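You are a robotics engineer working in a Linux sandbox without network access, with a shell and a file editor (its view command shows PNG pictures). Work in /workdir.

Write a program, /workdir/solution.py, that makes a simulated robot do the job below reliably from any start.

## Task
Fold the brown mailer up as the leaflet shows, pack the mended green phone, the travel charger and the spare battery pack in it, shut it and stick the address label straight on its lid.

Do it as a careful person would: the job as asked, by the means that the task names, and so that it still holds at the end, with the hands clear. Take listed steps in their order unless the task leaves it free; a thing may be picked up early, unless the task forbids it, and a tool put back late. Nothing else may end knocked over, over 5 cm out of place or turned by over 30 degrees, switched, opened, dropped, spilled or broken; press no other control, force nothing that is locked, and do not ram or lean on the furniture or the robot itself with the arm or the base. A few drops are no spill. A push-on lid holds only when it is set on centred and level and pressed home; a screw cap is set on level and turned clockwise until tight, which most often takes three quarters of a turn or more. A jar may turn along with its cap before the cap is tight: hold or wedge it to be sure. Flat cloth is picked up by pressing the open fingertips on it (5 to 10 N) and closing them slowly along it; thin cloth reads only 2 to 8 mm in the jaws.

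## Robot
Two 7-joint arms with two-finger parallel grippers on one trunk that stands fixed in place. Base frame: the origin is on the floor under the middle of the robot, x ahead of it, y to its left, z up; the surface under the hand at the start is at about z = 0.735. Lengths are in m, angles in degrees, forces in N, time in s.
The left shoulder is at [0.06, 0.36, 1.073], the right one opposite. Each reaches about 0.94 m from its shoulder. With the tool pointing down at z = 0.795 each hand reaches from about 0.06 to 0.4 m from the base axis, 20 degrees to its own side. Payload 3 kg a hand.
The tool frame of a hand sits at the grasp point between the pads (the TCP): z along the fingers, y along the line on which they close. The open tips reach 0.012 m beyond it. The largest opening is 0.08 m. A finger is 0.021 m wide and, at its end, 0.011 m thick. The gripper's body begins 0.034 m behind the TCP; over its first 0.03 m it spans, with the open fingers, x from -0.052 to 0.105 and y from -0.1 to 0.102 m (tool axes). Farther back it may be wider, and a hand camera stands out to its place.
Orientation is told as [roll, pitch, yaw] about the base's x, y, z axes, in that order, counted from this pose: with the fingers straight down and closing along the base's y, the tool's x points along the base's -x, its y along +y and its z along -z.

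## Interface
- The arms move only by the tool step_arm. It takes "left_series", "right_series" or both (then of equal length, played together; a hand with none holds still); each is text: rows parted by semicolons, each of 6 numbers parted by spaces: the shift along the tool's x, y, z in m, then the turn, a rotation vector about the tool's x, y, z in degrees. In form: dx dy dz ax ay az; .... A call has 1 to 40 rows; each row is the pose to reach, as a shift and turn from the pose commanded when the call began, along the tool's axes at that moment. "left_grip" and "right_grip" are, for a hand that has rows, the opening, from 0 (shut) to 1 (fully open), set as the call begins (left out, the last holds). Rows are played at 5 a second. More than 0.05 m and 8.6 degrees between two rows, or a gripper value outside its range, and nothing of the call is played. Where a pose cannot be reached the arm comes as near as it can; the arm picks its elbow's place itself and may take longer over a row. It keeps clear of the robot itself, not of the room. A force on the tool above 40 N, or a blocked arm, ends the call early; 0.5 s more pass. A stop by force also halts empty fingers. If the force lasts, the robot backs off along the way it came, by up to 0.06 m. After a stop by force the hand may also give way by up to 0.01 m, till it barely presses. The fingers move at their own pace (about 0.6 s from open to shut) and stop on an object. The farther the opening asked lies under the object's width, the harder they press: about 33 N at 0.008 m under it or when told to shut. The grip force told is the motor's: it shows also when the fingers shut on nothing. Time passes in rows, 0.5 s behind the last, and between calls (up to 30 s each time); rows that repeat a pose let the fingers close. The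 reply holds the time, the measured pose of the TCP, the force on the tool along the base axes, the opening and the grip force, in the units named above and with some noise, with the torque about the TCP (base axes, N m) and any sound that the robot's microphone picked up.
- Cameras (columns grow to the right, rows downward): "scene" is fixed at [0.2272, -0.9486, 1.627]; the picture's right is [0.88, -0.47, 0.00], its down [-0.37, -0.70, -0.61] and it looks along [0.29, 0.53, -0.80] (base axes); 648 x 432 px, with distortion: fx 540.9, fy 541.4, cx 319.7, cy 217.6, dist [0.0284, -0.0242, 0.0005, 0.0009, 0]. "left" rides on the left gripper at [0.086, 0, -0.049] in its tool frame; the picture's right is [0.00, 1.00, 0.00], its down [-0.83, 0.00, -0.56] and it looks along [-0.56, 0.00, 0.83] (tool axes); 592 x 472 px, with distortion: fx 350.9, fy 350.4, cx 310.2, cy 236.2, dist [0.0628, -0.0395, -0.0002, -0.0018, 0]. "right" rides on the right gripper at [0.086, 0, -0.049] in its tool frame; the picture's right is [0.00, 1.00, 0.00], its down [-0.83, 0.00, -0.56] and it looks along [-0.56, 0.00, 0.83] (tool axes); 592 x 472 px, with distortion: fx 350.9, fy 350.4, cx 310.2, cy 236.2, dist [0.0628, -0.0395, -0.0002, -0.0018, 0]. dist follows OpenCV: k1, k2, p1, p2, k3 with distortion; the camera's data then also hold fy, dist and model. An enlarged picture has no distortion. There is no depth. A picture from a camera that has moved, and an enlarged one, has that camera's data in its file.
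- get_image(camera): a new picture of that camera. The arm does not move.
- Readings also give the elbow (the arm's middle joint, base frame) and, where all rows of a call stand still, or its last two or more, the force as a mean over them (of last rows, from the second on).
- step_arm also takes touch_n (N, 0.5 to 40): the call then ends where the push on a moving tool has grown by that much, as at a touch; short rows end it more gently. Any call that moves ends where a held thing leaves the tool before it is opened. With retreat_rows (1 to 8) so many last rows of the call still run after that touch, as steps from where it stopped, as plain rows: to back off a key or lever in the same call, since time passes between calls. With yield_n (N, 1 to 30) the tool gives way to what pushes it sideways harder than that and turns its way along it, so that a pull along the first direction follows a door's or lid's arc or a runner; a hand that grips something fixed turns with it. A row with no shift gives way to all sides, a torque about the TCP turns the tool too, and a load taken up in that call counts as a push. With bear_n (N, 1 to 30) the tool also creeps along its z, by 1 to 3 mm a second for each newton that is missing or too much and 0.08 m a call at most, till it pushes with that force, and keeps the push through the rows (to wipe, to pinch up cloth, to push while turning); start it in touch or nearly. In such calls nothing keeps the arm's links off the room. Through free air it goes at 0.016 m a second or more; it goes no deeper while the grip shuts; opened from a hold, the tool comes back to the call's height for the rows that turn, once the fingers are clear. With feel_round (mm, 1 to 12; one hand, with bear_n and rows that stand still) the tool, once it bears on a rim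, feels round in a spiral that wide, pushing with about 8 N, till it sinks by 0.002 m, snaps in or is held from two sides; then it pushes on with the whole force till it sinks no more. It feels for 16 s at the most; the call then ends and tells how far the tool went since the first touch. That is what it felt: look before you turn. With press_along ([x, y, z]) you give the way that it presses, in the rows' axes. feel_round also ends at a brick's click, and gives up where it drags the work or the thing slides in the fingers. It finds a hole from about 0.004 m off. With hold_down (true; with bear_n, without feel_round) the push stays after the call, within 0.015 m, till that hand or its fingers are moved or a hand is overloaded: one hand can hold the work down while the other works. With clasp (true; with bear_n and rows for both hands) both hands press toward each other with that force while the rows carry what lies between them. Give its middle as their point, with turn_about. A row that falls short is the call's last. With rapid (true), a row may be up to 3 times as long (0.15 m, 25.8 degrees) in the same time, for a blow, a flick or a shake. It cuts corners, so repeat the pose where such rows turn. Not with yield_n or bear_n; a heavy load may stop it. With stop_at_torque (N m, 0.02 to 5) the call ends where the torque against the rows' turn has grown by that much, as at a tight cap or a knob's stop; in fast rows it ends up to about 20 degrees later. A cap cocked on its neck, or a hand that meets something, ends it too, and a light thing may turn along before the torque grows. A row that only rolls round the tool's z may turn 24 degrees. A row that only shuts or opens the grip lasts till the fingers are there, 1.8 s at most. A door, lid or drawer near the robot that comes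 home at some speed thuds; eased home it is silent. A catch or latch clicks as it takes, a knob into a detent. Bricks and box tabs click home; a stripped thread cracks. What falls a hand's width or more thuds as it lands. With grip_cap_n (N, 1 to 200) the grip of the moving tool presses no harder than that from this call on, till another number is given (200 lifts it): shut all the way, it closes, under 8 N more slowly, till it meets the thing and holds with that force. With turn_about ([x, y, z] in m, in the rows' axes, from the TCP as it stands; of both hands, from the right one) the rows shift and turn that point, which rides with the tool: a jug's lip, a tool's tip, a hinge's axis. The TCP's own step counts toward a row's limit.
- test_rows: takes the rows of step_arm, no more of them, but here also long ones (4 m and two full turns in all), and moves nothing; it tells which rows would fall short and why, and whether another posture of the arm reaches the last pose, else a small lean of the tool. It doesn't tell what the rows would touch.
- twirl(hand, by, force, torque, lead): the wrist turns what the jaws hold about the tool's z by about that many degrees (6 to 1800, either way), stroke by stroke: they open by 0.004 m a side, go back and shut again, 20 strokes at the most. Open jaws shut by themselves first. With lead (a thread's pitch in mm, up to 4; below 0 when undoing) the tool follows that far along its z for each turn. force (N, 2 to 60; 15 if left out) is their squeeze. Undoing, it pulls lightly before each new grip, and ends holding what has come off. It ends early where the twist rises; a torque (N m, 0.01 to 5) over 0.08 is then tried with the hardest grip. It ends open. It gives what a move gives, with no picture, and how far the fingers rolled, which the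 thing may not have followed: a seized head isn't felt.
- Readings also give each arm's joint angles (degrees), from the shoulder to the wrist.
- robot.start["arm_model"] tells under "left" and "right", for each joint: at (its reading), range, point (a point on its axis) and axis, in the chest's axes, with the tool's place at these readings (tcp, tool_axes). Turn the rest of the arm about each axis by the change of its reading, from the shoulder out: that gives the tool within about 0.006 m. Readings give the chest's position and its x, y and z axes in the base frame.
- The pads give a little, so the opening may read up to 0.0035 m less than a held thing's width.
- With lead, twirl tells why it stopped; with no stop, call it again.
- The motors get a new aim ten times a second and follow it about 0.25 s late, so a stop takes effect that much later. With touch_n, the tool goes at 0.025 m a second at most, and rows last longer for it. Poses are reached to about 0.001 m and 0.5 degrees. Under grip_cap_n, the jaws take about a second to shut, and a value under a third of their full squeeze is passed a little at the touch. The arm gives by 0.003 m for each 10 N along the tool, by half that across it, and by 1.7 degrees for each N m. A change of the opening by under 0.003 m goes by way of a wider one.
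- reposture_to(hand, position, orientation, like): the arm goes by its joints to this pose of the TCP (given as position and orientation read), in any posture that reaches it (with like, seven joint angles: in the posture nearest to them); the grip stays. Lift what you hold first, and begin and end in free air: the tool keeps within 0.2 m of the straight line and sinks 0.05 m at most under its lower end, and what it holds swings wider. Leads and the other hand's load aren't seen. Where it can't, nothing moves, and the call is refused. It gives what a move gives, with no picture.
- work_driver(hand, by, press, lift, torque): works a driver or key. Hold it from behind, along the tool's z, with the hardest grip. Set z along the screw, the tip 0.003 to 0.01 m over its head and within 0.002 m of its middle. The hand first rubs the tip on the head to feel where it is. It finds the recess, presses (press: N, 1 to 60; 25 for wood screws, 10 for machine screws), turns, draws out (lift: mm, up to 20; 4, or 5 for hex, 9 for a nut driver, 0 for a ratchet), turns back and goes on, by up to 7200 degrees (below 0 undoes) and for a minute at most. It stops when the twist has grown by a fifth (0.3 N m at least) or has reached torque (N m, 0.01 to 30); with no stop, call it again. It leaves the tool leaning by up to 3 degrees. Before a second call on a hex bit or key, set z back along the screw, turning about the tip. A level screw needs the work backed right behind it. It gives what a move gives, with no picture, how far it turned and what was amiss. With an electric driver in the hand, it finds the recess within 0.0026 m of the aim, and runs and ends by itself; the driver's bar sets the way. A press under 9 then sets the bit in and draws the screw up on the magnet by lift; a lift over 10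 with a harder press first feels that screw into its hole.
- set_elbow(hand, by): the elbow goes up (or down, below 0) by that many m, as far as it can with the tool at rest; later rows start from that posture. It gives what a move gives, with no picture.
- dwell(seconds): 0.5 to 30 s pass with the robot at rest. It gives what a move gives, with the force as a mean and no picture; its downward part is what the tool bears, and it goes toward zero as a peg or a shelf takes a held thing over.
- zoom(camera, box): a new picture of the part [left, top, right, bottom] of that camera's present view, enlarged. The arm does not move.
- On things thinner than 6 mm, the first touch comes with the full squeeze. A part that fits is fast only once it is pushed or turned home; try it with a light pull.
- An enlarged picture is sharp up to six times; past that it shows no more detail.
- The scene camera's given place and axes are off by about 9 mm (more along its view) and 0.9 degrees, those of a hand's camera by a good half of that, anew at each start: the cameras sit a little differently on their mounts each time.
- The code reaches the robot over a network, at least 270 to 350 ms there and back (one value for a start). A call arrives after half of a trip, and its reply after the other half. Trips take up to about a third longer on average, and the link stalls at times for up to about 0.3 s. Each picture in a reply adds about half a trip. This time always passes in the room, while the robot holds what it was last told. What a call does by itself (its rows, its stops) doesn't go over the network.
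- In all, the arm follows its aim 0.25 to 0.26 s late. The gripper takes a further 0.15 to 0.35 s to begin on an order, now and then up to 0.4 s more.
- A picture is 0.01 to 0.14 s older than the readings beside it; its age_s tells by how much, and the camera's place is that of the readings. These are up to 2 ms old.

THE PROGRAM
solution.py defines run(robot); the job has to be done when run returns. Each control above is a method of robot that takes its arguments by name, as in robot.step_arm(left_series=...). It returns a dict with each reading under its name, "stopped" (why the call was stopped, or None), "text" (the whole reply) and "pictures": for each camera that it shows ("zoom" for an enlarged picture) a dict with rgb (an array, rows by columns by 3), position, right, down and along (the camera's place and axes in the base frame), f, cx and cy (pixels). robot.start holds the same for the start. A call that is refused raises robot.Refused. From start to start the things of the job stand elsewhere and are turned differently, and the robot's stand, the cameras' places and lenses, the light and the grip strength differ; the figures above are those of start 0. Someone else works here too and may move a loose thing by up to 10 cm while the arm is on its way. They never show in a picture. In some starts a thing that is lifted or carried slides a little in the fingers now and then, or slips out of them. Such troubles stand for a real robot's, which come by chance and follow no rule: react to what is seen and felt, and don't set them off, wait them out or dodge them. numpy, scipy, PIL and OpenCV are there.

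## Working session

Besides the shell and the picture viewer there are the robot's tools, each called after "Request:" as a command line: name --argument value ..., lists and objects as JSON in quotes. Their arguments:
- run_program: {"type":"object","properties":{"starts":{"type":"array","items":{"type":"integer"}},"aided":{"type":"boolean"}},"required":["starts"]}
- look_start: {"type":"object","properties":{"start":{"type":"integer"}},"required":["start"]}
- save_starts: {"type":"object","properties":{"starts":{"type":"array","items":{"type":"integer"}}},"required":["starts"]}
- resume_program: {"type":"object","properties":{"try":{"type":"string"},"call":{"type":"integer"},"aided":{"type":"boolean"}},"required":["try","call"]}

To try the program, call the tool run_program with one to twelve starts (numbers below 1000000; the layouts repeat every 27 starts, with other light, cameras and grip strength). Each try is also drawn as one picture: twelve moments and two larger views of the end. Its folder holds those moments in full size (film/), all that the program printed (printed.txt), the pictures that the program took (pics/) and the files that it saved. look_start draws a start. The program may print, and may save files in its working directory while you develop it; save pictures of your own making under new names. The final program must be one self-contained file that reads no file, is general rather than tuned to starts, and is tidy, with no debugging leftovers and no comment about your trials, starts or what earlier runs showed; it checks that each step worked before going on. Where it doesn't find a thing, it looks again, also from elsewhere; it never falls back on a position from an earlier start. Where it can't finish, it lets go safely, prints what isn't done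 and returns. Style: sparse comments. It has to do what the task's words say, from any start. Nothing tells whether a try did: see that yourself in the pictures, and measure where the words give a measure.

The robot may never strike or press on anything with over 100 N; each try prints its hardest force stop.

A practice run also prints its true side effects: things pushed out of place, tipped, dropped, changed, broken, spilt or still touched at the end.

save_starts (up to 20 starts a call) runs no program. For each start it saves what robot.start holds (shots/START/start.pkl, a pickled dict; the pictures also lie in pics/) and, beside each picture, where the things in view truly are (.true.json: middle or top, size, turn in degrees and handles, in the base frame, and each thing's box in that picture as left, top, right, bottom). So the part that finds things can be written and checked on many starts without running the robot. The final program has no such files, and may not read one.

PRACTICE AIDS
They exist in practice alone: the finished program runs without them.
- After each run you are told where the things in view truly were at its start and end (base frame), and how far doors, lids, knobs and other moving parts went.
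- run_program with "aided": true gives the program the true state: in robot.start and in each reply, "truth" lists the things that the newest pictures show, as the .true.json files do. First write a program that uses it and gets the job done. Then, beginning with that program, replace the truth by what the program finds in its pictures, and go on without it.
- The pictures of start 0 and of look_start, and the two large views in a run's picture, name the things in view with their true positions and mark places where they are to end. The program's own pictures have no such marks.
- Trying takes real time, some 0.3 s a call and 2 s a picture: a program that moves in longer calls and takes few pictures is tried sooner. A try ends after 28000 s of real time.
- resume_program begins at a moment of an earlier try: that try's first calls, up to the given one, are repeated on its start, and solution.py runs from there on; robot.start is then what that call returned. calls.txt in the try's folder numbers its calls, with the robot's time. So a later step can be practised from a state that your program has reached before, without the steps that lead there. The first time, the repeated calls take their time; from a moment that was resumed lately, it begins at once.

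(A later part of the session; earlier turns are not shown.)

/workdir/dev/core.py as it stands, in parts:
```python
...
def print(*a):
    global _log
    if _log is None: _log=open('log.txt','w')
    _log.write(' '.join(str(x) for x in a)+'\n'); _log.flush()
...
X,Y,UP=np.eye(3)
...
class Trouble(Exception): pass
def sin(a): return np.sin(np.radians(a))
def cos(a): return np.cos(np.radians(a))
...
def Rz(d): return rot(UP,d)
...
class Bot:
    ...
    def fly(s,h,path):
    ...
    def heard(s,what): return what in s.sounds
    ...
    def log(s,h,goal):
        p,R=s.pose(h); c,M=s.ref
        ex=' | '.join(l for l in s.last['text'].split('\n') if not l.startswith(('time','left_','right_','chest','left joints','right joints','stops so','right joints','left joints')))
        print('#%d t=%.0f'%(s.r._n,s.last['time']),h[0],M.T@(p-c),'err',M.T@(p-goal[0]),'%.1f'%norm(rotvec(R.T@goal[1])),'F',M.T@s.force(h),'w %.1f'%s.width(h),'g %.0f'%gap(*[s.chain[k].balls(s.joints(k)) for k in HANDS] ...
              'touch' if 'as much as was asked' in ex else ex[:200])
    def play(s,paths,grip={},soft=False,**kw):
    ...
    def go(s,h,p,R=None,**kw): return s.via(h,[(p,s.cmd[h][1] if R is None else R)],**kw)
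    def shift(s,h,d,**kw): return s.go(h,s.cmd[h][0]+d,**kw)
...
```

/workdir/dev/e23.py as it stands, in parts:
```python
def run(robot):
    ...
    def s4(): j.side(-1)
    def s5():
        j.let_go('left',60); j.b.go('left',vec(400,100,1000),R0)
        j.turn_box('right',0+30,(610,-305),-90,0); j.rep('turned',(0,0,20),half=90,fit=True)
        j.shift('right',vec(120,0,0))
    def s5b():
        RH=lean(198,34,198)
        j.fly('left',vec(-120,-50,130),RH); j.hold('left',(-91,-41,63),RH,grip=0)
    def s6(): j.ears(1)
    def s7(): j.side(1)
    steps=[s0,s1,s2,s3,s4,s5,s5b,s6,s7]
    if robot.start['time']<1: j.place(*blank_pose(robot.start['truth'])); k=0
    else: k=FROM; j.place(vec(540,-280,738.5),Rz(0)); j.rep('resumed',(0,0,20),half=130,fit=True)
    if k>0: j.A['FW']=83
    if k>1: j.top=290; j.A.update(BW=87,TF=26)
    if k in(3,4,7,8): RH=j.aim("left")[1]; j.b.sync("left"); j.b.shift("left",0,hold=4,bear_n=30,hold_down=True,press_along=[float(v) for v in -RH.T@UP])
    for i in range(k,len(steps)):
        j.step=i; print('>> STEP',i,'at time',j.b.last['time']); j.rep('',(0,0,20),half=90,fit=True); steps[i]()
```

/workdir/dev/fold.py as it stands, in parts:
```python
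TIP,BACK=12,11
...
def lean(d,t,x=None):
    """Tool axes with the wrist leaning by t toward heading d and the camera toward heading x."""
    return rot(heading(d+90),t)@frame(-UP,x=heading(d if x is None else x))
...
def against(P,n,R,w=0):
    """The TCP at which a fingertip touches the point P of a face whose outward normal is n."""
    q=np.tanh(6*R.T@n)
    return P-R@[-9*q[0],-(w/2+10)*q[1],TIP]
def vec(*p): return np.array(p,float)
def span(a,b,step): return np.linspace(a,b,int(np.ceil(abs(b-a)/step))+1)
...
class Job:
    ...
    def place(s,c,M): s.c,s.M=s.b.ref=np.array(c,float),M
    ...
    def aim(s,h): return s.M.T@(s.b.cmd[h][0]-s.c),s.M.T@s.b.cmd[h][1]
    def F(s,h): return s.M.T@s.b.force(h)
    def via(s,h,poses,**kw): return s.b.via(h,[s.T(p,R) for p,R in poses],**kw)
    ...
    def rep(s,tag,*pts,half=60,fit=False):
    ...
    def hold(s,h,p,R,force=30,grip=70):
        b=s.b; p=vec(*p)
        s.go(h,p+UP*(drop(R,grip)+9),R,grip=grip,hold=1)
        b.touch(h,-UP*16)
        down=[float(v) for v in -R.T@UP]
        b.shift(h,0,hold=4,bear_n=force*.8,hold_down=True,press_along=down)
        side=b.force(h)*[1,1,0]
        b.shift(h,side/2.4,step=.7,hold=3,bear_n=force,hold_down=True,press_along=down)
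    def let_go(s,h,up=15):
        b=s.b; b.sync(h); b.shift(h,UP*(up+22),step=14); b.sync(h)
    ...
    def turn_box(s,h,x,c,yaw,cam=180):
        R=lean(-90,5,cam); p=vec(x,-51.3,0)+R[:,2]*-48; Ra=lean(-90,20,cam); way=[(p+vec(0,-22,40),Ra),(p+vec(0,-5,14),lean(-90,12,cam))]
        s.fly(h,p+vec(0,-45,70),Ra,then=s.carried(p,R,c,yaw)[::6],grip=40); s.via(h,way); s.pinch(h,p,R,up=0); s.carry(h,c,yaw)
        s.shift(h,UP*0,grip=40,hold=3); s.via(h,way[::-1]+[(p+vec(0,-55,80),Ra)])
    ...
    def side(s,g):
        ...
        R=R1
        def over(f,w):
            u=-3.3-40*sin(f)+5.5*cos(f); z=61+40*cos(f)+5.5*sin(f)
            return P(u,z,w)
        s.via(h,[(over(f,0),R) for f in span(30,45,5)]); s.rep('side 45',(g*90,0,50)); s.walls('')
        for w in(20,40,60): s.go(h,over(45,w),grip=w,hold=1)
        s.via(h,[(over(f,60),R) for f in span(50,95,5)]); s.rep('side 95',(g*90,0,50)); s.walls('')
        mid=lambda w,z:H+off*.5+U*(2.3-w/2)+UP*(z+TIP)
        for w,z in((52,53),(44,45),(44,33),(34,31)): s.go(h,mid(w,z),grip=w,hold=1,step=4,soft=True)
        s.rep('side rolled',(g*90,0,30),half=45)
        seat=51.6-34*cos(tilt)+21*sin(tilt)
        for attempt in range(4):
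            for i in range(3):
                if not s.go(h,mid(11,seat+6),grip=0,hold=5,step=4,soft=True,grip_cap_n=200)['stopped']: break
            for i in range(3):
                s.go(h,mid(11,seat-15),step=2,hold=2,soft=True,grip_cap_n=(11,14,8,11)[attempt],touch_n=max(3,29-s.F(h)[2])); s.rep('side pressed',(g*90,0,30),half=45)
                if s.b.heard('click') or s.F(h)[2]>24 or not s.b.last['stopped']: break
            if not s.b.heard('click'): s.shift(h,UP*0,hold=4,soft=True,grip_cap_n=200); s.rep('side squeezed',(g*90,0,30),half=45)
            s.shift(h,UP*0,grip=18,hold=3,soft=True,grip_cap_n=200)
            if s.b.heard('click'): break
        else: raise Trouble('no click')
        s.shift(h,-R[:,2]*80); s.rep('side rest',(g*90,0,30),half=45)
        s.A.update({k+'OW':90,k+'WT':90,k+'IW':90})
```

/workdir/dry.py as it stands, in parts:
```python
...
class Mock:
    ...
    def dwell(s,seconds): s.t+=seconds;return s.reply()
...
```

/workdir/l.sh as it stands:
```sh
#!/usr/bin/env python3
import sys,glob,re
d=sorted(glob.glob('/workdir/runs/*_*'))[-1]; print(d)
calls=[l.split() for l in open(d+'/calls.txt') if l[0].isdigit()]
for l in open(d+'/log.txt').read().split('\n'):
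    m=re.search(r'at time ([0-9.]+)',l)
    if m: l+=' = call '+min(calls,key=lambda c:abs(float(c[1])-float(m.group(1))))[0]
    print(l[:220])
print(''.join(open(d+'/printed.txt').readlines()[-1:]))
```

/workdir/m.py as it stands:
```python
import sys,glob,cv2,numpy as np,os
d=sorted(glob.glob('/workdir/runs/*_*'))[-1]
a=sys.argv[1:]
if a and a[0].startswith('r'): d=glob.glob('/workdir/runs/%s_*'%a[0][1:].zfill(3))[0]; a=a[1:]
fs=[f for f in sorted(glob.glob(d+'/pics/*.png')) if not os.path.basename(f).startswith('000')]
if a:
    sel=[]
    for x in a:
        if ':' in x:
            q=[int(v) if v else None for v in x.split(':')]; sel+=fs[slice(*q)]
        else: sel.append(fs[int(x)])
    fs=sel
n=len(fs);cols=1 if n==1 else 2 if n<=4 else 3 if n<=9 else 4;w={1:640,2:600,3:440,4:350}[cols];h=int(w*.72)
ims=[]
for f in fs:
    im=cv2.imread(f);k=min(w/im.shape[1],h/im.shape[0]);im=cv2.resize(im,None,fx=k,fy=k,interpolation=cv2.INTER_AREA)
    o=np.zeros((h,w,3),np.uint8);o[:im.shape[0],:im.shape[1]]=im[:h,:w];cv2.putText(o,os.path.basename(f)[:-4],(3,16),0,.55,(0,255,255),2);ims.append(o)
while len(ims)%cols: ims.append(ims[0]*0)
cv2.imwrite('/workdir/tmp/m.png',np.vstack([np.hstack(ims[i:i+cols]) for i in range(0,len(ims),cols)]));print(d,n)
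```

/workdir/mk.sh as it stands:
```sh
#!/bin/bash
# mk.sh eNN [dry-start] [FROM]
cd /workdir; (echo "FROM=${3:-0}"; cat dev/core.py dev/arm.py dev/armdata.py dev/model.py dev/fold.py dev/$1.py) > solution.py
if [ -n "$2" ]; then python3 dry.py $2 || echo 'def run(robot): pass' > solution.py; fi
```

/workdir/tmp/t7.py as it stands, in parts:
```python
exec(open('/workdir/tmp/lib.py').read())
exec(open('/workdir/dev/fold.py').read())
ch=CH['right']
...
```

```bash
cd /workdir; ./l.sh | cut -c1-150 | awk '/STEP 7/{p=1} /side rolled/{p=0} !p||/^>>/'; python3 m.py -12:
```

```text
/workdir/runs/077_start7
>> resumed BW=77 FW=85 TF=26 ([0.611, -0.305, 0.738], -90.0, 0)
>> STEP 6 at time 391.4 = call 194
>>  BW=77 FW=85 TF=26 ([0.611, -0.305, 0.738], -90.0, 0)
#5 t=394 l [-403.1 -209.2  289.2] err [ 2.2 -0.7 -0.8] 0.0 F [-0.4 -0.2 -0.5] w 59.6 g 353 
#6 t=398 l [-119.8  -50.1  289.6] err [ 0.2 -0.1 -0.4] 0.3 F [-0.3  0.   0.2] w 59.6 g 190 
   q 19 [ 46.6  24.2   0.4 101.7  32.   26.2 -50.4] [ 43.   24.3   4.3 101.8  29.2  25.8 -48.5]
#7 t=400 l [-121.8  -50.7  131.6] err [-1.8 -0.7  1.6] 0.3 F [-0.5  0.5  0.4] w 59.6 g 180 
#8 t=403 l [-93.2 -40.2  87.5] err [-2.2  0.8  0.5] 0.3 F [0.7 0.3 0.3] w 0.1 g 158 
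#9 t=406 l [-90.7 -41.5  80.5] err [ 0.3 -0.5  9.5] 0.3 F [-0.1  1.1  0.6] w 0.1 g 155 touch
#10 t=407 l [-88.9 -41.5  79.7] err [ 2.1 -0.5 -0.8] 0.8 F [-0.6 -4.1 18. ] w 0.1 g 154 
#11 t=410 l [-89.4 -41.5  79.5] err [ 1.9  1.2 -0.2] 1.1 F [-0.4 -3.9 29.5] w 0.1 g 154 
>> STEP 7 at time 409.5 = call 204
>>  BW=78 FW=85 LBE=84 LFE=85 LIW=76 LOW=52 LWT=40 ([0.611, -0.305, 0.738], -90.0, 0)
>> back ear start FW=85 LFE=85 LIW=78 LOW=52 LWT=40 ([0.612, -0.305, 0.739], -90.0, 0)
>> back ear bent BW=82 FW=85 LFE=83 LIW=78 LOW=52 LWT=41 RBE=154 ([0.612, -0.305, 0.739], -90.0, 0)
>> back ear rest BW=83 FW=86 LFE=83 LIW=79 LOW=52 LWT=41 ([0.612, -0.305, 0.739], -90.0, 0)
>> front ear 88 FW=87 LBE=97 LFE=84 LIW=79 LOW=51 LWT=41 RBE=84 RFE=80 ([0.614, -0.305, 0.739], -89.0, 0)
>> front ear between FW=87 LBE=96 LFE=84 LIW=79 LOW=51 LWT=41 RBE=84 RFE=40 ([0.614, -0.305, 0.739], -89.0, 0)
>> front ear 100 FW=88 LBE=96 LFE=85 LIW=79 LOW=50 LWT=42 RBE=84 RFE=153 ([0.613, -0.305, 0.739], -89.0, 0)
/workdir/runs/077_start7 11
```

```bash
cd /workdir; grep -a -n "#46\|#48" runs/076*/log.txt | cut -c1-400;  sed -n 170,179p runs/076*/calls.txt; head -3 runs/076*/calls.txt; ls runs/076*; cat > dev/e22.py <<'E'
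def run(robot):
    j=s=Job(robot); g=-1; h='right'; U=X*g; s.free=1
    print(robot.start['text'])
    j.place(vec(530,-312,738.5),Rz(90))
    for i in range(3): s.rep('',(g*90,0,30),half=45)
    s.shift(h,UP*0,grip=30,hold=3,soft=True,grip_cap_n=200); s.rep('',(g*90,0,30),half=45)
    s.shift(h,-s.aim(h)[1][:,2]*80); s.rep('side rest',(g*90,0,30),half=45)
    robot.dwell(seconds=10); s.rep('side rest',(g*90,0,30),half=45)
E
./mk.sh e22 "" 0
```

```text
45:#46 t=345 r [-90.  -13.8  37.4] err [-0.2 -3.8 13.6] 2.0 F [2.  1.5 4. ] w 9.6 g 86 touch
47:#48 t=347 r [-90.5 -13.9  38.3] err [-0.7 -3.9  0.9] 1.7 F [0.1 0.5 4.5] w 18.3 g 87 
170 336.4 s step_arm
171 338.4 s step_arm
172 338.8 s zoom
173 341.4 s step_arm
174 344.6 s step_arm
175 345.1 s zoom
176 347.3 s step_arm
177 348.7 s step_arm
178 349.1 s zoom
179 349.6 s zoom
1 0.3 s zoom
2 2.9 s reposture_to
3 6.1 s reposture_to
calls.txt
film
film.png
log.txt
pics
printed.txt
solution.py
```

Request:
resume_program --try "076_start7" --call 173 --aided true

```text
start 7: the program ran to its end; ended at 360 s after 10 calls; force stops 0; side effects: pk label feed is still touched; pk box right inner is still touched; picture: runs/078_start7/film.png
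truly, at the start (base frame, m): brown mailer middle [0.547, -0.282, 0.738], turned 132.0 degrees; mended green phone middle [0.558, -0.632, 0.743], turned 1.0 degrees; brown mailer inside top [0.544, -0.285, 0.74], turned 132.0 degrees; travel charger middle [0.399, -0.657, 0.745], turned 134.0 degrees; spare battery pack middle [0.644, -0.739, 0.743], turned 92.0 degrees; address label middle [0.466, 0.021, 0.81], turned -95.0 degrees; brown mailer right front ear middle [0.533, -0.145, 0.738], turned to -0.0 degrees (shut 90.0, open 0.0); label feeder middle [0.509, 0.017, 0.772], turned -95.0 degrees; brown mailer front wall middle [0.608, -0.228, 0.738], turned to 0.0 degrees (shut 90.0, open 0.0); brown mailer left lid wing middle [0.495, -0.468, 0.738], turned to 0.0 degrees (shut 90.0, open 0.0); brown mailer right outer wall middle [0.465, -0.189, 0.738], turned to -0.0 degrees (shut 90.0, open 0.0); brown mailer tuck flap middle [0.368, -0.441, 0.738], turned to -0.0 degrees (shut 90.0, open 0.0); brown mailer right wall top middle [0.442, -0.164, 0.738], turned to -0.0 degrees (shut 90.0, open 0.0); brown mailer lid middle [0.425, -0.39, 0.738], turned to -0.0 degrees (shut 90.0, open 0.0); brown mailer right inner wall middle [0.421, -0.139, 0.738], turned to -0.0 degrees (shut 90.0, open 0.0); brown mailer left back ear middle [0.561, -0.42, 0.738], turned to 0.0 degrees (shut 90.0, open 0.0)
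truly, at the end (base frame, m): brown mailer middle [0.53, -0.312, 0.739], turned 90.0 degrees; mended green phone middle [0.558, -0.632, 0.743], turned 1.0 degrees; travel charger middle [0.399, -0.657, 0.745], turned 134.0 degrees; spare battery pack middle [0.644, -0.739, 0.743], turned 92.0 degrees; address label middle [0.466, 0.021, 0.81], turned -95.0 degrees; brown mailer right wall top middle [0.529, -0.154, 0.738], turned to -1.1 degrees (shut 90.0, open 0.0); brown mailer right inner wall middle [0.529, -0.121, 0.738], turned to 1.4 degrees (shut 90.0, open 0.0); brown mailer right outer wall middle [0.529, -0.188, 0.739], turned to -0.2 degrees (shut 90.0, open 0.0); brown mailer left inner wall middle [0.53, -0.417, 0.805], turned to 75.1 degrees (shut 90.0, open 0.0); brown mailer right front ear middle [0.586, -0.199, 0.767], turned to -10.1 degrees (shut 90.0, open 0.0); brown mailer right back ear middle [0.469, -0.2, 0.767], turned to -13.2 degrees (shut 90.0, open 0.0); brown mailer left wall top middle [0.53, -0.444, 0.79], turned to 29.2 degrees (shut 90.0, open 0.0); brown mailer left front ear middle [0.561, -0.403, 0.769], turned to 85.3 degrees (shut 90.0, open 0.0); brown mailer left lid wing middle [0.466, -0.416, 0.849], turned to 0.4 degrees (shut 90.0, open 0.0); brown mailer left outer wall middle [0.53, -0.424, 0.763], turned to 51.6 degrees (shut 90.0, open 0.0); brown mailer left back ear middle [0.497, -0.406, 0.77], turned to 80.6 degrees (shut 90.0, open 0.0)
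truly, parts that move: brown mailer right front ear turns from 90 (shut) to 0 (open) degrees: -0 at the start, -10.1 to -0 on the way, -10.1 at the end; brown mailer front wall turns from 90 (shut) to 0 (open) degrees: 0 at the start, 0 to 92.7 on the way, 86.1 at the end; brown mailer left lid wing turns from 90 (shut) to 0 (open) degrees: 0 at the start, 0 to 0.5 on the way, 0.4 at the end; brown mailer right outer wall turns from 90 (shut) to 0 (open) degrees: -0 at the start, -1.1 to 1.9 on the way, -0.2 at the end; brown mailer tuck flap turns from 90 (shut) to 0 (open) degrees: -0 at the start, -0 to 25.7 on the way, 25.7 at the end; brown mailer right wall top turns from 90 (shut) to 0 (open) degrees: -0 at the start, -1.2 to -0 on the way, -1.1 at the end; brown mailer lid turns from 90 (shut) to 0 (open) degrees: -0 at the start, -0 to 4.8 on the way, 1.5 at the end; brown mailer right inner wall turns from 90 (shut) to 0 (open) degrees: -0 at the start, -0 to 1.5 on the way, 1.4 at the end
```

```bash
cd /workdir; ./l.sh | cut -c1-250
```

```text
/workdir/runs/078_start7
time: 342.3
left_position: [0.5308, -0.144, 0.7552]
left_orientation: [-0.2, 30.1, 89.8]
left_force: [-1.5, -0.1, 30.5]
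left_mean force: [-1.29, 0.67, 29.63]
left_still pressing with: 30
left_torque: [0.21, 0.39, -0.03]
left_gripper_width: 0.0599
left_gripper_force: 0.1
left_joint angles: [36.8, 48.7, 11.8, 100.7, 52.4, 16.0, 83.9]
left_elbow: [0.2811, 0.1706, 1.2192]
right_position: [0.5409, -0.4014, 0.7844]
right_orientation: [0.2, -19.7, -180.0]
right_force: [-1.1, -0.2, -0.6]
right_mean force: [-0.57, 0.95, -0.29]
right_torque: [-0.12, -0.03, 0.09]
right_gripper_width: 0.0083
right_gripper_force: 32.2
right_joint angles: [-63.4, 52.4, 59.4, 121.0, -52.4, 65.3, -149.7]
right_elbow: [0.2462, -0.5736, 1.2312]
right joints allow a turn about the tool's z of: [340.0, -60.0]
chest position: [-0.0004, 0.0, 1.073]
chest axes: [[1.0, 0.0, 0.0005], [0.0, 1.0, -0.0001], [-0.0005, 0.0001, 1.0]]
stops so far: 1, the hardest at 40 N
>>  LBE=90 LFE=90 LIW=122 LOW=90 LWT=57 ([0.53, -0.312, 0.739], 90.0, 0)
>>  LBE=90 LFE=90 LIW=122 LOW=90 LWT=58 ([0.53, -0.312, 0.74], 90.0, 0)
>>  LBE=90 LFE=90 LIW=122 LOW=90 LWT=58 ([0.53, -0.312, 0.74], 90.0, 0)
#6 t=346 r [-89.4 -10.3  46.8] err [-0.   0.6  0.9] 0.5 F [0.7 0.4 0.6] w 30.5 g 85 
>>  LBE=89 LFE=89 LIW=115 LOW=89 LWT=44 ([0.53, -0.312, 0.739], 90.0, 0)
#8 t=348 r [-89.4 -39.  121.9] err [-0.3 -1.1  0.7] 0.3 F [ 0.3  0.3 -0.8] w 30.4 g 106 
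>> side rest LBE=81 LFE=85 LIW=75 LOW=52 LWT=29 ([0.53, -0.312, 0.739], 90.0, 0)
>> side rest LBE=81 LFE=85 LIW=75 LOW=52 LWT=29 ([0.53, -0.312, 0.739], 90.0, 0)
```

Request:
resume_program --try "076_start7" --call 174 --aided true

```text
start 7: the program ran to its end; ended at 364 s after 10 calls; force stops 0; side effects: pk label feed is still touched; pk box right inner is still touched; picture: runs/079_start7/film.png
truly, at the start (base frame, m): brown mailer middle [0.547, -0.282, 0.738], turned 132.0 degrees; mended green phone middle [0.558, -0.632, 0.743], turned 1.0 degrees; brown mailer inside top [0.544, -0.285, 0.74], turned 132.0 degrees; travel charger middle [0.399, -0.657, 0.745], turned 134.0 degrees; spare battery pack middle [0.644, -0.739, 0.743], turned 92.0 degrees; address label middle [0.466, 0.021, 0.81], turned -95.0 degrees; brown mailer right front ear middle [0.533, -0.145, 0.738], turned to -0.0 degrees (shut 90.0, open 0.0); label feeder middle [0.509, 0.017, 0.772], turned -95.0 degrees; brown mailer front wall middle [0.608, -0.228, 0.738], turned to 0.0 degrees (shut 90.0, open 0.0); brown mailer left lid wing middle [0.495, -0.468, 0.738], turned to 0.0 degrees (shut 90.0, open 0.0); brown mailer right outer wall middle [0.465, -0.189, 0.738], turned to -0.0 degrees (shut 90.0, open 0.0); brown mailer tuck flap middle [0.368, -0.441, 0.738], turned to -0.0 degrees (shut 90.0, open 0.0); brown mailer right wall top middle [0.442, -0.164, 0.738], turned to -0.0 degrees (shut 90.0, open 0.0); brown mailer lid middle [0.425, -0.39, 0.738], turned to -0.0 degrees (shut 90.0, open 0.0); brown mailer right inner wall middle [0.421, -0.139, 0.738], turned to -0.0 degrees (shut 90.0, open 0.0); brown mailer left back ear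 middle [0.561, -0.42, 0.738], turned to 0.0 degrees (shut 90.0, open 0.0)
truly, at the end (base frame, m): brown mailer middle [0.529, -0.312, 0.739], turned 90.0 degrees; mended green phone middle [0.558, -0.632, 0.743], turned 1.0 degrees; travel charger middle [0.399, -0.657, 0.745], turned 134.0 degrees; spare battery pack middle [0.644, -0.739, 0.743], turned 92.0 degrees; address label middle [0.466, 0.021, 0.81], turned -95.0 degrees; brown mailer right wall top middle [0.529, -0.154, 0.738], turned to -1.1 degrees (shut 90.0, open 0.0); brown mailer right inner wall middle [0.529, -0.121, 0.738], turned to 1.2 degrees (shut 90.0, open 0.0); brown mailer right outer wall middle [0.529, -0.188, 0.739], turned to -0.0 degrees (shut 90.0, open 0.0); brown mailer left inner wall middle [0.53, -0.414, 0.8], turned to 75.2 degrees (shut 90.0, open 0.0); brown mailer right front ear middle [0.586, -0.199, 0.767], turned to -10.1 degrees (shut 90.0, open 0.0); brown mailer left wall top middle [0.53, -0.443, 0.79], turned to 39.4 degrees (shut 90.0, open 0.0); brown mailer left front ear middle [0.561, -0.403, 0.769], turned to 85.3 degrees (shut 90.0, open 0.0); brown mailer right back ear middle [0.469, -0.2, 0.767], turned to -13.2 degrees (shut 90.0, open 0.0); brown mailer left outer wall middle [0.53, -0.424, 0.763], turned to 51.6 degrees (shut 90.0, open 0.0); brown mailer left lid wing middle [0.466, -0.416, 0.849], turned to 0.4 degrees (shut 90.0, open 0.0); brown mailer left back ear middle [0.497, -0.406, 0.77], turned to 80.6 degrees (shut 90.0, open 0.0)
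truly, parts that move: brown mailer right front ear turns from 90 (shut) to 0 (open) degrees: -0 at the start, -10.1 to -0 on the way, -10.1 at the end; brown mailer front wall turns from 90 (shut) to 0 (open) degrees: 0 at the start, 0 to 86.2 on the way, 86.2 at the end; brown mailer left lid wing turns from 90 (shut) to 0 (open) degrees: 0 at the start, 0 to 0.4 on the way, 0.4 at the end; brown mailer right outer wall turns from 90 (shut) to 0 (open) degrees: -0 at the start, -0.1 to -0 on the way, -0 at the end; brown mailer tuck flap turns from 90 (shut) to 0 (open) degrees: -0 at the start, -0 to -0 on the way, -0 at the end; brown mailer right wall top turns from 90 (shut) to 0 (open) degrees: -0 at the start, -1.1 to -0 on the way, -1.1 at the end; brown mailer lid turns from 90 (shut) to 0 (open) degrees: -0 at the start, -0 to -0 on the way, -0 at the end; brown mailer right inner wall turns from 90 (shut) to 0 (open) degrees: -0 at the start, -0 to 1.3 on the way, 1.2 at the end
```

```bash
cd /workdir; ./l.sh | cut -c1-250 | grep -v "^left\|^chest"
```

```text
/workdir/runs/079_start7
time: 345.4
right_position: [0.5431, -0.402, 0.7768]
right_orientation: [-0.2, -18.8, -179.7]
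right_force: [1.0, 1.7, 1.8]
right_torque: [0.01, -0.36, 0.07]
right_gripper_width: 0.0096
right_gripper_force: 9.3
right_joint angles: [-63.0, 53.0, 58.4, 120.9, -53.2, 63.7, -149.8]
right_elbow: [0.2494, -0.5769, 1.2275]
right joints allow a turn about the tool's z of: [340.0, -60.0]
stops so far: 1, the hardest at 40 N
stopped in row 11 (right hand): the force on the tool changed by as much as was asked; the commanded pose now lies on the row's line, as far along as the tool got
>>  FW=86 LBE=89 LIW=104 LOW=90 LWT=76 ([0.53, -0.312, 0.739], 90.0, 0)
>>  FW=86 LBE=89 LIW=104 LOW=90 LWT=76 ([0.53, -0.312, 0.739], 90.0, 0)
>>  FW=86 LBE=89 LIW=104 LOW=90 LWT=76 ([0.53, -0.312, 0.739], 90.0, 0)
#6 t=350 r [-90.2 -12.7  39.6] err [-0.2  0.4  1.3] 1.0 F [-0.3 -3.1  4. ] w 30.0 g 87 
>>  FW=86 LBE=89 LIW=103 LOW=90 LWT=76 ([0.529, -0.312, 0.739], 90.0, 0)
#8 t=352 r [-91.3 -37.3 113.9] err [-1.2  1.6 -0.1] 1.1 F [-0.3 -0.7 -1. ] w 30.0 g 103 
>> side rest FW=86 LBE=90 LIW=109 LOW=90 LWT=70 ([0.529, -0.312, 0.739], 90.0, 0)
>> side rest FW=86 LBE=81 LIW=75 LOW=52 LWT=39 ([0.529, -0.312, 0.739], 90.0, 0)
```

```bash
cd /workdir; python3 - <<'E'
s=open('dev/fold.py').read()
i=s.index("            for i in range(3):\n                s.go(h,mid(11,seat-15)")
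j=s.index("        else: raise Trouble('no click')")
s=s[:i]+'''            s.go(h,mid(11,seat-23),step=2,hold=2,soft=True,grip_cap_n=(10,13,8,11)[attempt]); s.rep('side pressed',(g*90,0,30),half=45)
            if not s.b.last['stopped'] and s.F(h)[2]<31: s.shift(h,UP*max(-4,(s.F(h)[2]-34)/3.1),step=1,hold=2,soft=True); s.rep('side pressed',(g*90,0,30),half=45)
            s.go(h,mid(11,seat-15),grip=15,hold=2,step=4,soft=True,grip_cap_n=200)
            s.go(h,mid(11,seat-25),step=2,soft=True,touch_n=24); s.rep('side home',(g*90,0,30),half=45)
            if s.b.heard('click'): break
'''+s[j:]
s=s.replace("mid(11,seat+6)","mid(11,seat-6)").replace("seat=51.6-","seat=63.6-")
s=s.replace("for w,z in((52,53),(44,45),(44,33),(34,31))","for w,z in((52,53),(44,45),(44,33),(34,31))")
open('dev/fold.py','w').write(s)
s=open('dev/core.py').read()
s=s.replace("'touch' if 'as much as was asked' in ex else ex[:200])","('touch'+' click'*('click' in ex)) if 'as much as was asked' in ex else ex[:200])")
open('dev/core.py','w').write(s)
s=open('dry.py').read()
s=s.replace("JOB=[]","G['Bot'].heard=lambda s,w:True\nJOB=[]")
open('dry.py','w').write(s)
E
sed -n '/mid=lambda/,$p' dev/fold.py
```

```text
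        mid=lambda w,z:H+off*.5+U*(2.3-w/2)+UP*(z+TIP)
        for w,z in((52,53),(44,45),(44,33),(34,31)): s.go(h,mid(w,z),grip=w,hold=1,step=4,soft=True)
        s.rep('side rolled',(g*90,0,30),half=45)
        seat=63.6-34*cos(tilt)+21*sin(tilt)
        for attempt in range(4):
            for i in range(3):
                if not s.go(h,mid(11,seat-6),grip=0,hold=5,step=4,soft=True,grip_cap_n=200)['stopped']: break
            s.go(h,mid(11,seat-23),step=2,hold=2,soft=True,grip_cap_n=(10,13,8,11)[attempt]); s.rep('side pressed',(g*90,0,30),half=45)
            if not s.b.last['stopped'] and s.F(h)[2]<31: s.shift(h,UP*max(-4,(s.F(h)[2]-34)/3.1),step=1,hold=2,soft=True); s.rep('side pressed',(g*90,0,30),half=45)
            s.go(h,mid(11,seat-15),grip=15,hold=2,step=4,soft=True,grip_cap_n=200)
            s.go(h,mid(11,seat-25),step=2,soft=True,touch_n=24); s.rep('side home',(g*90,0,30),half=45)
            if s.b.heard('click'): break
        else: raise Trouble('no click')
        s.shift(h,-R[:,2]*80); s.rep('side rest',(g*90,0,30),half=45)
        s.A.update({k+'OW':90,k+'WT':90,k+'IW':90})
```

```bash
cd /workdir; python3 - <<'E'
s=open('dev/fold.py').read()
s=s.replace("""        s.rep('side rolled',(g*90,0,30),half=45)
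        seat=""","""        s.rep('side rolled',(g*90,0,30),half=45)
    def lock(s,g):
        h='right'; k='LR'[g>0]; tilt=20 if g<0 else 4; R=lean(-90,tilt); s.b.sounds=''
        mid=lambda w,z:vec(g*(95.5-w/2),-10,z+TIP)
        seat=""")
open('dev/fold.py','w').write(s)
s=open('dev/e23.py').read()
s=s.replace("    def s5():\n","    def s4b(): j.lock(-1)\n    def s7b(): j.lock(1)\n    def s8():\n        j.let_go('left',30); j.shift('left',vec(-90,0,40)); j.turn_box('right',40,(480,-330),-90,0); j.rep('moved',(0,0,20),half=90,fit=True)\n        j.shift('right',vec(60,0,0)); RH=lean(198,34,198); j.go('left',vec(-120,-50,130),RH); j.hold('left',(-91,-41,63),RH,grip=0)\n    def s9():\n        h='right'; R=lean(-90,15,-90); P=lambda a:against(vec(50,51.3+70*sin(a)-1.5,61+70*cos(a)),vec(0,-cos(a),sin(a)),R)\n        j.A.update(L=None); j.via(h,[(vec(50,-30,135),R),(P(-5),R)],grip=0)\n        for a in range(0,80,15): j.via(h,[(P(v),R) for v in span(a,a+15,4)],hold=2); j.rep('lid',(0,60,80),half=70)\n        j.via(h,[(P(v),R) for v in span(85,0,8)],hold=2); j.rep('lid',(0,60,80),half=70)\n    def s5():\n")
s=s.replace("s4,s5,s5b,s6,s7]","s4,s4b,s5,s5b,s6,s7,s7b,s8,s9]").replace("k in(3,4,7,8)","k in(3,4,5,8,9,10,12)")
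s=s.replace("    if k>1: j.top=290","    if k>5: j.A.update(LOW=90,LWT=90,LIW=90,LFE=90,LBE=90)\n    if k>1: j.top=290")
open('dev/e23.py','w').write(s)
E
K=11 ./mk.sh e23 7; ./mk.sh e23 "" 5
```

```text
!! call 190 ['right'] ik 2 gap 196 [-162    3  153  155 -162   -7   63]
!! call 197 ['right'] ik 7 gap 27 [-136  -28  120  132 -120  -31  117] 27 8 [-94.6 -42.2 154.1] [-34.  -43.5 185.2]
!! call 198 ['right'] ik 14 gap 51 [-141  -29  124  128 -119  -31  117]
!! call 199 ['right'] ik 16 gap 60 [-144  -31  128  125 -118  -31  117]
!! call 200 ['right'] ik 17 gap 70 [-147  -34  131  122 -116  -31  117]
!! call 201 ['right'] ik 17 gap 75 [-150  -37  133  119 -115  -31  117]
!! call 202 ['right'] ik 17 gap 81 [-152  -40  136  116 -114  -31  117]
!! call 203 ['right'] ik 17 gap 84 [-154  -42  138  113 -113  -31  117]
!! call 204 ['right'] ik 17 gap 51 [-137  -28  121  131 -119  -31  117]
  near left LLW body #180:1 #193:1 #194:1 #195:1 #196:1
  near right TF body #182:4
  near right FW finger #187:-2
dry ok gap 8 204 calls 511 s
```

Request:
resume_program --try "076_start7" --call 173 --aided true

```text
start 7: the program crashed; ended at 593 s after 129 calls; force stops 0; side effects: pk box flap is still touched; pk box left roll is still touched; picture: runs/080_start7/film.png
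truly, at the start (base frame, m): brown mailer middle [0.547, -0.282, 0.738], turned 132.0 degrees; mended green phone middle [0.558, -0.632, 0.743], turned 1.0 degrees; brown mailer inside top [0.544, -0.285, 0.74], turned 132.0 degrees; travel charger middle [0.399, -0.657, 0.745], turned 134.0 degrees; spare battery pack middle [0.644, -0.739, 0.743], turned 92.0 degrees; address label middle [0.466, 0.021, 0.81], turned -95.0 degrees; brown mailer right front ear middle [0.533, -0.145, 0.738], turned to -0.0 degrees (shut 90.0, open 0.0); label feeder middle [0.509, 0.017, 0.772], turned -95.0 degrees; brown mailer front wall middle [0.608, -0.228, 0.738], turned to 0.0 degrees (shut 90.0, open 0.0); brown mailer left lid wing middle [0.495, -0.468, 0.738], turned to 0.0 degrees (shut 90.0, open 0.0); brown mailer right outer wall middle [0.465, -0.189, 0.738], turned to -0.0 degrees (shut 90.0, open 0.0); brown mailer tuck flap middle [0.368, -0.441, 0.738], turned to -0.0 degrees (shut 90.0, open 0.0); brown mailer right wall top middle [0.442, -0.164, 0.738], turned to -0.0 degrees (shut 90.0, open 0.0); brown mailer lid middle [0.425, -0.39, 0.738], turned to -0.0 degrees (shut 90.0, open 0.0); brown mailer right inner wall middle [0.421, -0.139, 0.738], turned to -0.0 degrees (shut 90.0, open 0.0); brown mailer left back ear middle [0.561, -0.42, 0.738], turned to 0.0 degrees (shut 90.0, open 0.0)
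truly, at the end (base frame, m): brown mailer middle [0.481, -0.329, 0.738], turned -90.0 degrees; mended green phone middle [0.558, -0.632, 0.743], turned 1.0 degrees; brown mailer inside top [0.485, -0.329, 0.74], turned -90.0 degrees; travel charger middle [0.399, -0.657, 0.745], turned 134.0 degrees; spare battery pack middle [0.644, -0.739, 0.743], turned 92.0 degrees; address label middle [0.466, 0.021, 0.81], turned -95.0 degrees; brown mailer left wall top middle [0.48, -0.24, 0.8], turned to 80.9 degrees (shut 90.0, open 0.0); brown mailer left inner wall middle [0.48, -0.243, 0.771], turned to 98.3 degrees (shut 90.0, open 0.0); brown mailer left outer wall middle [0.48, -0.236, 0.769], turned to 90.4 degrees (shut 90.0, open 0.0); brown mailer lid middle [0.55, -0.329, 0.848], turned to -7.2 degrees (shut 90.0, open 0.0); brown mailer right lid wing middle [0.55, -0.433, 0.848], turned to 0.7 degrees (shut 90.0, open 0.0); brown mailer left back ear middle [0.512, -0.239, 0.77], turned to 90.3 degrees (shut 90.0, open 0.0); brown mailer right wall top middle [0.481, -0.42, 0.799], turned to 92.1 degrees (shut 90.0, open 0.0); brown mailer front wall middle [0.427, -0.33, 0.769], turned to 85.6 degrees (shut 90.0, open 0.0); brown mailer right back ear middle [0.513, -0.419, 0.77], turned to 89.4 degrees (shut 90.0, open 0.0); brown mailer left lid wing middle [0.549, -0.225, 0.848], turned to 0.4 degrees (shut 90.0, open 0.0)
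truly, parts that move: brown mailer right front ear turns from 90 (shut) to 0 (open) degrees: -0 at the start, -10.1 to 169.7 on the way, 89.4 at the end; brown mailer front wall turns from 90 (shut) to 0 (open) degrees: 0 at the start, 0 to 86.2 on the way, 85.6 at the end; brown mailer left lid wing turns from 90 (shut) to 0 (open) degrees: 0 at the start, 0 to 0.4 on the way, 0.4 at the end; brown mailer right outer wall turns from 90 (shut) to 0 (open) degrees: -0 at the start, -0.8 to 90.5 on the way, 89.5 at the end; brown mailer tuck flap turns from 90 (shut) to 0 (open) degrees: -0 at the start, -0 to 25.6 on the way, 19.5 at the end; brown mailer right wall top turns from 90 (shut) to 0 (open) degrees: -0 at the start, -1.2 to 92.2 on the way, 92.1 at the end; brown mailer lid turns from 90 (shut) to 0 (open) degrees: -0 at the start, -7.2 to 1.3 on the way, -7.2 at the end; brown mailer right inner wall turns from 90 (shut) to 0 (open) degrees: -0 at the start, -0 to 109.8 on the way, 87.2 at the end
Traceback (most recent call last):
  File "solution.py", line 513, in run
    j.step=i; print('>> STEP',i,'at time',j.b.last['time']); j.rep('',(0,0,20),half=90,fit=True); steps[i]()
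                                                                                                  ~~~~~~~~^^
  File "solution.py", line 494, in s9
    for a in range(0,80,15): j.via(h,[(P(v),R) for v in span(a,a+15,4)],hold=2); j.rep('lid',(0,60,80),half=70)
                             ~~~~~^^^^^^^^^^^^^^^^^^^^^^^^^^^^^^^^^^^^^^^^^^^^^
  File "solution.py", line 282, in via
    def via(s,h,poses,**kw): return s.b.via(h,[s.T(p,R) for p,R in poses],**kw)
                                    ~~~~~~~^^^^^^^^^^^^^^^^^^^^^^^^^^^^^^^^^^^^
  File "solution.py", line 114, in via
    return s.play({h:path+[path[-1]]*hold},{h:grip},**kw)
           ~~~~~~^^^^^^^^^^^^^^^^^^^^^^^^^^^^^^^^^^^^^^^^
  File "solution.py", line 105, in play
    if not soft: raise Trouble('out of reach')
                 ^^^^^^^^^^^^^^^^^^^^^^^^^^^^^
<run_path>.Trouble: out of reach
```

```bash
cd /workdir; ./l.sh | cut -c1-150 | awk '/STEP 6/{p=1} /STEP 10/{p=0} /STEP 11/{p=1} /STEP 12/{p=0} !p||/^>>/'; python3 m.py -12:
```

```text
/workdir/runs/080_start7
>> resumed FW=86 LBE=90 LIW=122 LOW=90 LWT=57 ([0.53, -0.312, 0.739], 90.0, 0)
#4 t=345 l [167.6  -2.2  16.7] err [0. 0. 0.] 0.1 F [ 0.7  1.1 29.7] w 59.9 g 85 
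>> STEP 5 at time 345.2 = call 176
>>  FW=86 LBE=90 LIW=122 LOW=90 LWT=58 ([0.529, -0.312, 0.74], 90.0, 0)
#6 t=348 r [-90.2 -10.4  45.7] err [-0.2 -0.4  0.9] 0.0 F [-2.6 -2.6  0. ] w 7.9 g 86 
#7 t=351 r [-90.2 -12.   38.2] err [-0.2 -2.  10.4] 1.0 F [-3.8  3.3 25.4] w 9.4 g 86 
>> side pressed FW=86 LBE=90 LIW=102 LOW=90 LWT=78 ([0.529, -0.312, 0.738], 90.0, 0)
#9 t=353 r [-90.1 -12.6  37.2] err [-0.1 -2.6 12.2] 1.5 F [-2.8  3.8 30.5] w 9.4 g 86 heard: click
>> side pressed FW=86 LBE=90 LIW=100 LOW=90 LWT=80 ([0.529, -0.312, 0.739], 90.0, 0)
#11 t=356 r [-89.9 -12.1  38.7] err [ 0.1 -2.1  2.9] 0.4 F [-0.6 -3.4  7. ] w 15.2 g 86 
#12 t=358 r [-90.  -13.1  37.6] err [-0.  -3.1 11.8] 2.4 F [-0.8  1.   6.1] w 15.2 g 87 touch
>> side home FW=86 LBE=90 LIW=98 LOW=90 LWT=81 ([0.529, -0.312, 0.738], 90.0, 0)
#14 t=360 r [-89.1 -37.7 112.2] err [ 0.9 -0.4  1.2] 2.0 F [ 0.2 -0.8 -0.8] w 15.2 g 101 
>> side rest FW=86 LBE=89 LIW=98 LOW=90 LWT=81 ([0.529, -0.312, 0.739], 90.0, 0)
>> STEP 6 at time 359.8 = call 186
>>  FW=86 LBE=89 LIW=98 LOW=90 LWT=81 ([0.529, -0.312, 0.739], 90.0, 0)
>> turned BW=83 FW=86 LBE=89 LIW=98 LOW=90 LWT=81 TF=26 ([0.609, -0.304, 0.738], -90.0, 0)
>> STEP 7 at time 401.6 = call 202
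>>  BW=83 FW=86 TF=26 ([0.609, -0.304, 0.738], -90.0, 0)
>> STEP 8 at time 417.5 = call 210
>>  BW=83 FW=86 LBE=90 LFE=90 LIW=98 LOW=90 LWT=81 ([0.609, -0.304, 0.739], -90.0, 0)
>> back ear start FW=86 LBE=90 LIW=98 LOW=90 LWT=81 ([0.61, -0.304, 0.739], -90.0, 0)
>> back ear bent BW=83 FW=86 LBE=90 LIW=98 LOW=90 LWT=81 RBE=156 ([0.61, -0.304, 0.739], -90.0, 0)
>> back ear rest BW=83 FW=86 LBE=90 LIW=98 LOW=90 LWT=81 ([0.611, -0.304, 0.739], -90.0, 0)
>> front ear 88 FW=86 LBE=90 LIW=98 LOW=90 LWT=81 RBE=83 RFE=77 ([0.612, -0.304, 0.739], -89.0, 0)
>> front ear between FW=86 LBE=90 LIW=98 LOW=90 LWT=81 RBE=83 RFE=39 ([0.612, -0.304, 0.739], -89.0, 0)
>> front ear 100 FW=84 LBE=90 LIW=98 LOW=90 LWT=81 RBE=83 RFE=148 ([0.612, -0.304, 0.739], -89.0, 0)
>> front ear bent BW=83 FW=83 LBE=90 LIW=98 LOW=90 LWT=81 RBE=83 RFE=170 ([0.612, -0.304, 0.739], -90.0, 0)
>> front ear rest FW=83 LBE=90 LIW=98 LOW=90 LWT=81 RBE=83 RFE=94 ([0.612, -0.304, 0.739], -90.0, 0)
>> STEP 9 at time 464.8 = call 231
>>  FW=83 LBE=90 LFE=90 LIW=98 LOW=90 LWT=81 RBE=83 RFE=94 ([0.612, -0.304, 0.739], -90.0, 0)
>> ears done BW=83 FW=83 LBE=90 LIW=98 LOW=90 LWT=81 ([0.612, -0.304, 0.739], -90.0, 0)
>> pried True FW=83 LBE=90 LIW=98 LOW=90 LWT=81 RBE=83 RFE=94 RIW=16 RWT=34 ([0.612, -0.303, 0.739], -90.0, 0)
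>> side pried BW=83 FW=83 LBE=90 LIW=98 LOW=90 LWT=81 RIW=3 RWT=14 ([0.612, -0.303, 0.739], -90.0, 0)
>> side 24 FW=83 LBE=90 LIW=98 LOW=90 LWT=81 RBE=83 RFE=94 RIW=12 ROW=20 RWT=30 ([0.612, -0.303, 0.739], -90.0, 0)
>> side up FW=83 LBE=90 LIW=98 LOW=90 LWT=81 RBE=86 RFE=94 RIW=14 ROW=72 RWT=50 ([0.612, -0.303, 0.738], -90.0, 0)
>>  FW=83 LBE=90 LIW=98 LOW=90 LWT=81 RBE=86 RFE=94 RIW=14 ROW=72 RWT=50 ([0.612, -0.303, 0.738], -90.0, 0)
>> side 45 FW=83 LBE=90 LIW=98 LOW=90 LWT=81 RBE=86 RFE=94 RIW=13 ROW=75 RWT=55 ([0.612, -0.303, 0.739], -90.0, 0)
>>  FW=83 LBE=90 LIW=98 LOW=90 LWT=81 RBE=86 RFE=94 RIW=13 ROW=75 RWT=55 ([0.612, -0.303, 0.738], -90.0, 0)
>> side 95 FW=83 LBE=90 LIW=98 LOW=90 LWT=81 RBE=88 RFE=94 RIW=13 ROW=81 RWT=86 ([0.612, -0.303, 0.739], -90.0, 0)
>>  FW=83 LBE=90 LIW=98 LOW=90 LWT=81 RBE=88 RFE=94 RIW=13 ROW=81 RWT=86 ([0.612, -0.303, 0.739], -90.0, 0)
>> side rolled FW=86 LBE=90 LIW=98 LOW=90 LWT=81 RBE=89 RFE=91 RIW=52 ROW=89 RWT=92 ([0.612, -0.303, 0.739], -90.0, 0)
>> STEP 10 at time 527.5 = call 268
>>  FW=86 LBE=90 LFE=90 LIW=98 LOW=90 LWT=81 RBE=89 RFE=91 RIW=52 ROW=89 RWT=92 ([0.612, -0.303, 0.739], -90.0, 0)
#99 t=531 r [90.7 -9.5 42.7] err [0.7 0.5 5.6] 0.3 F [-2.6 -0.3 12. ] w 8.7 g 50 
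#100 t=534 r [90.7 -8.8 29.5] err [0.7 1.2 9.4] 0.1 F [-1.8 -5.2 21.2] w 9.4 g 40 heard: click
>> side pressed FW=86 LBE=90 LIW=98 LOW=90 LWT=81 RBE=89 RFE=89 RIW=89 ROW=90 RWT=92 ([0.612, -0.304, 0.738], -90.0, 0)
#102 t=537 r [90.7 -9.  28.5] err [ 0.7  1.  12.4] 0.3 F [-0.1 -7.7 29.9] w 9.4 g 39 
>> side pressed FW=86 LBE=90 LIW=98 LOW=90 LWT=81 RBE=90 RFE=90 RIW=89 ROW=90 RWT=92 ([0.612, -0.304, 0.738], -90.0, 0)
#104 t=539 r [90.7 -8.6 29.9] err [0.7 1.4 1.8] 0.2 F [-0.6  0.9  4.8] w 15.3 g 41 
#105 t=541 r [90.7 -8.9 28.4] err [ 0.7  1.1 10.3] 0.5 F [-0.1 -1.8 22.3] w 15.3 g 39 
>> side home FW=86 LBE=90 LIW=98 LOW=90 LWT=81 RBE=89 RFE=90 RIW=87 ROW=90 RWT=92 ([0.612, -0.304, 0.738], -90.0, 0)
#107 t=544 r [ 92.8 -14.9  97.9] err [ 2.8  0.7 -0.1] 0.2 F [-0.3  0.1  0.2] w 15.3 g 57 
>> side rest FW=86 LBE=90 LIW=98 LOW=90 LWT=81 RBE=89 RFE=89 RIW=87 ROW=90 RWT=92 ([0.612, -0.304, 0.739], -90.0, 1)
>> STEP 11 at time 543.9 = call 279
>>  LBE=90 LFE=90 LIW=98 LOW=90 LWT=81 RBE=89 RFE=89 RIW=87 ROW=90 RWT=92 ([0.612, -0.304, 0.739], -90.0, 1)
>> moved FW=86 LBE=89 LWT=81 RBE=89 RFE=89 RIW=87 ROW=90 RWT=92 ([0.48, -0.329, 0.738], -90.0, 0)
>> STEP 12 at time 587.2 = call 299
>>  BW=84 FW=86 LBE=90 LIW=98 LOW=90 LWT=81 RFE=89 RWT=92 ([0.48, -0.329, 0.739], -90.0, 0)
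#129 t=592 r [ 48.4  31.6 138.6] err [-1.6 -0.3 -1.4] 0.5 F [-0.4 -0.7 -1.4] w 0.1 g 49 
#130 t=593 r [ 49.1  36.9 138.2] err [ -0.9 -19.2   0.3] 0.6 F [-0.6 -0.5  0.1] w 0.1 g 54 right hand out of reach, approached as far as the arm can: 
[array([ 45.3,  44.6,  18.4, 106.8,  40.2,  -4.9, -58.5]), array([-135.5,  -30.3,  118.6,  129.2, -118.9,  -33.6,  118.4])]

<run_path>.Trouble: out of reach

/workdir/runs/080_start7 12
```

```bash
cd /workdir; cat > dev/e22.py <<'E'
def run(robot):
    j=s=Job(robot); h='right'; s.top=290
    j.place(vec(540,-280,738.5),Rz(0)); j.rep('resumed',(0,0,20),half=130,fit=True)
    R=lean(0,0,-90); P=lambda a:against(vec(60,51.3+70*sin(a)-1.5,61+70*cos(a)),vec(0,-cos(a),sin(a)),R)
    s.shift(h,vec(60,-30,30))
    j.fly(h,vec(60,-30,135),R,(P(70),R),grip=0)
    j.via(h,[(P(-15),R)],grip=0)
    for a in range(-15,75,15):
        j.via(h,[(P(v),R) for v in span(a,a+15,4)],hold=2,soft=True,touch_n=15); j.rep('lid',(0,60,80),half=70)
        if s.b.last['stopped']: break
    j.via(h,[(P(v),R) for v in span(a,-20,8)],hold=2); j.rep('lid',(0,60,80),half=70)
E
./mk.sh e22 "" 0
```

```text
(no output)
```

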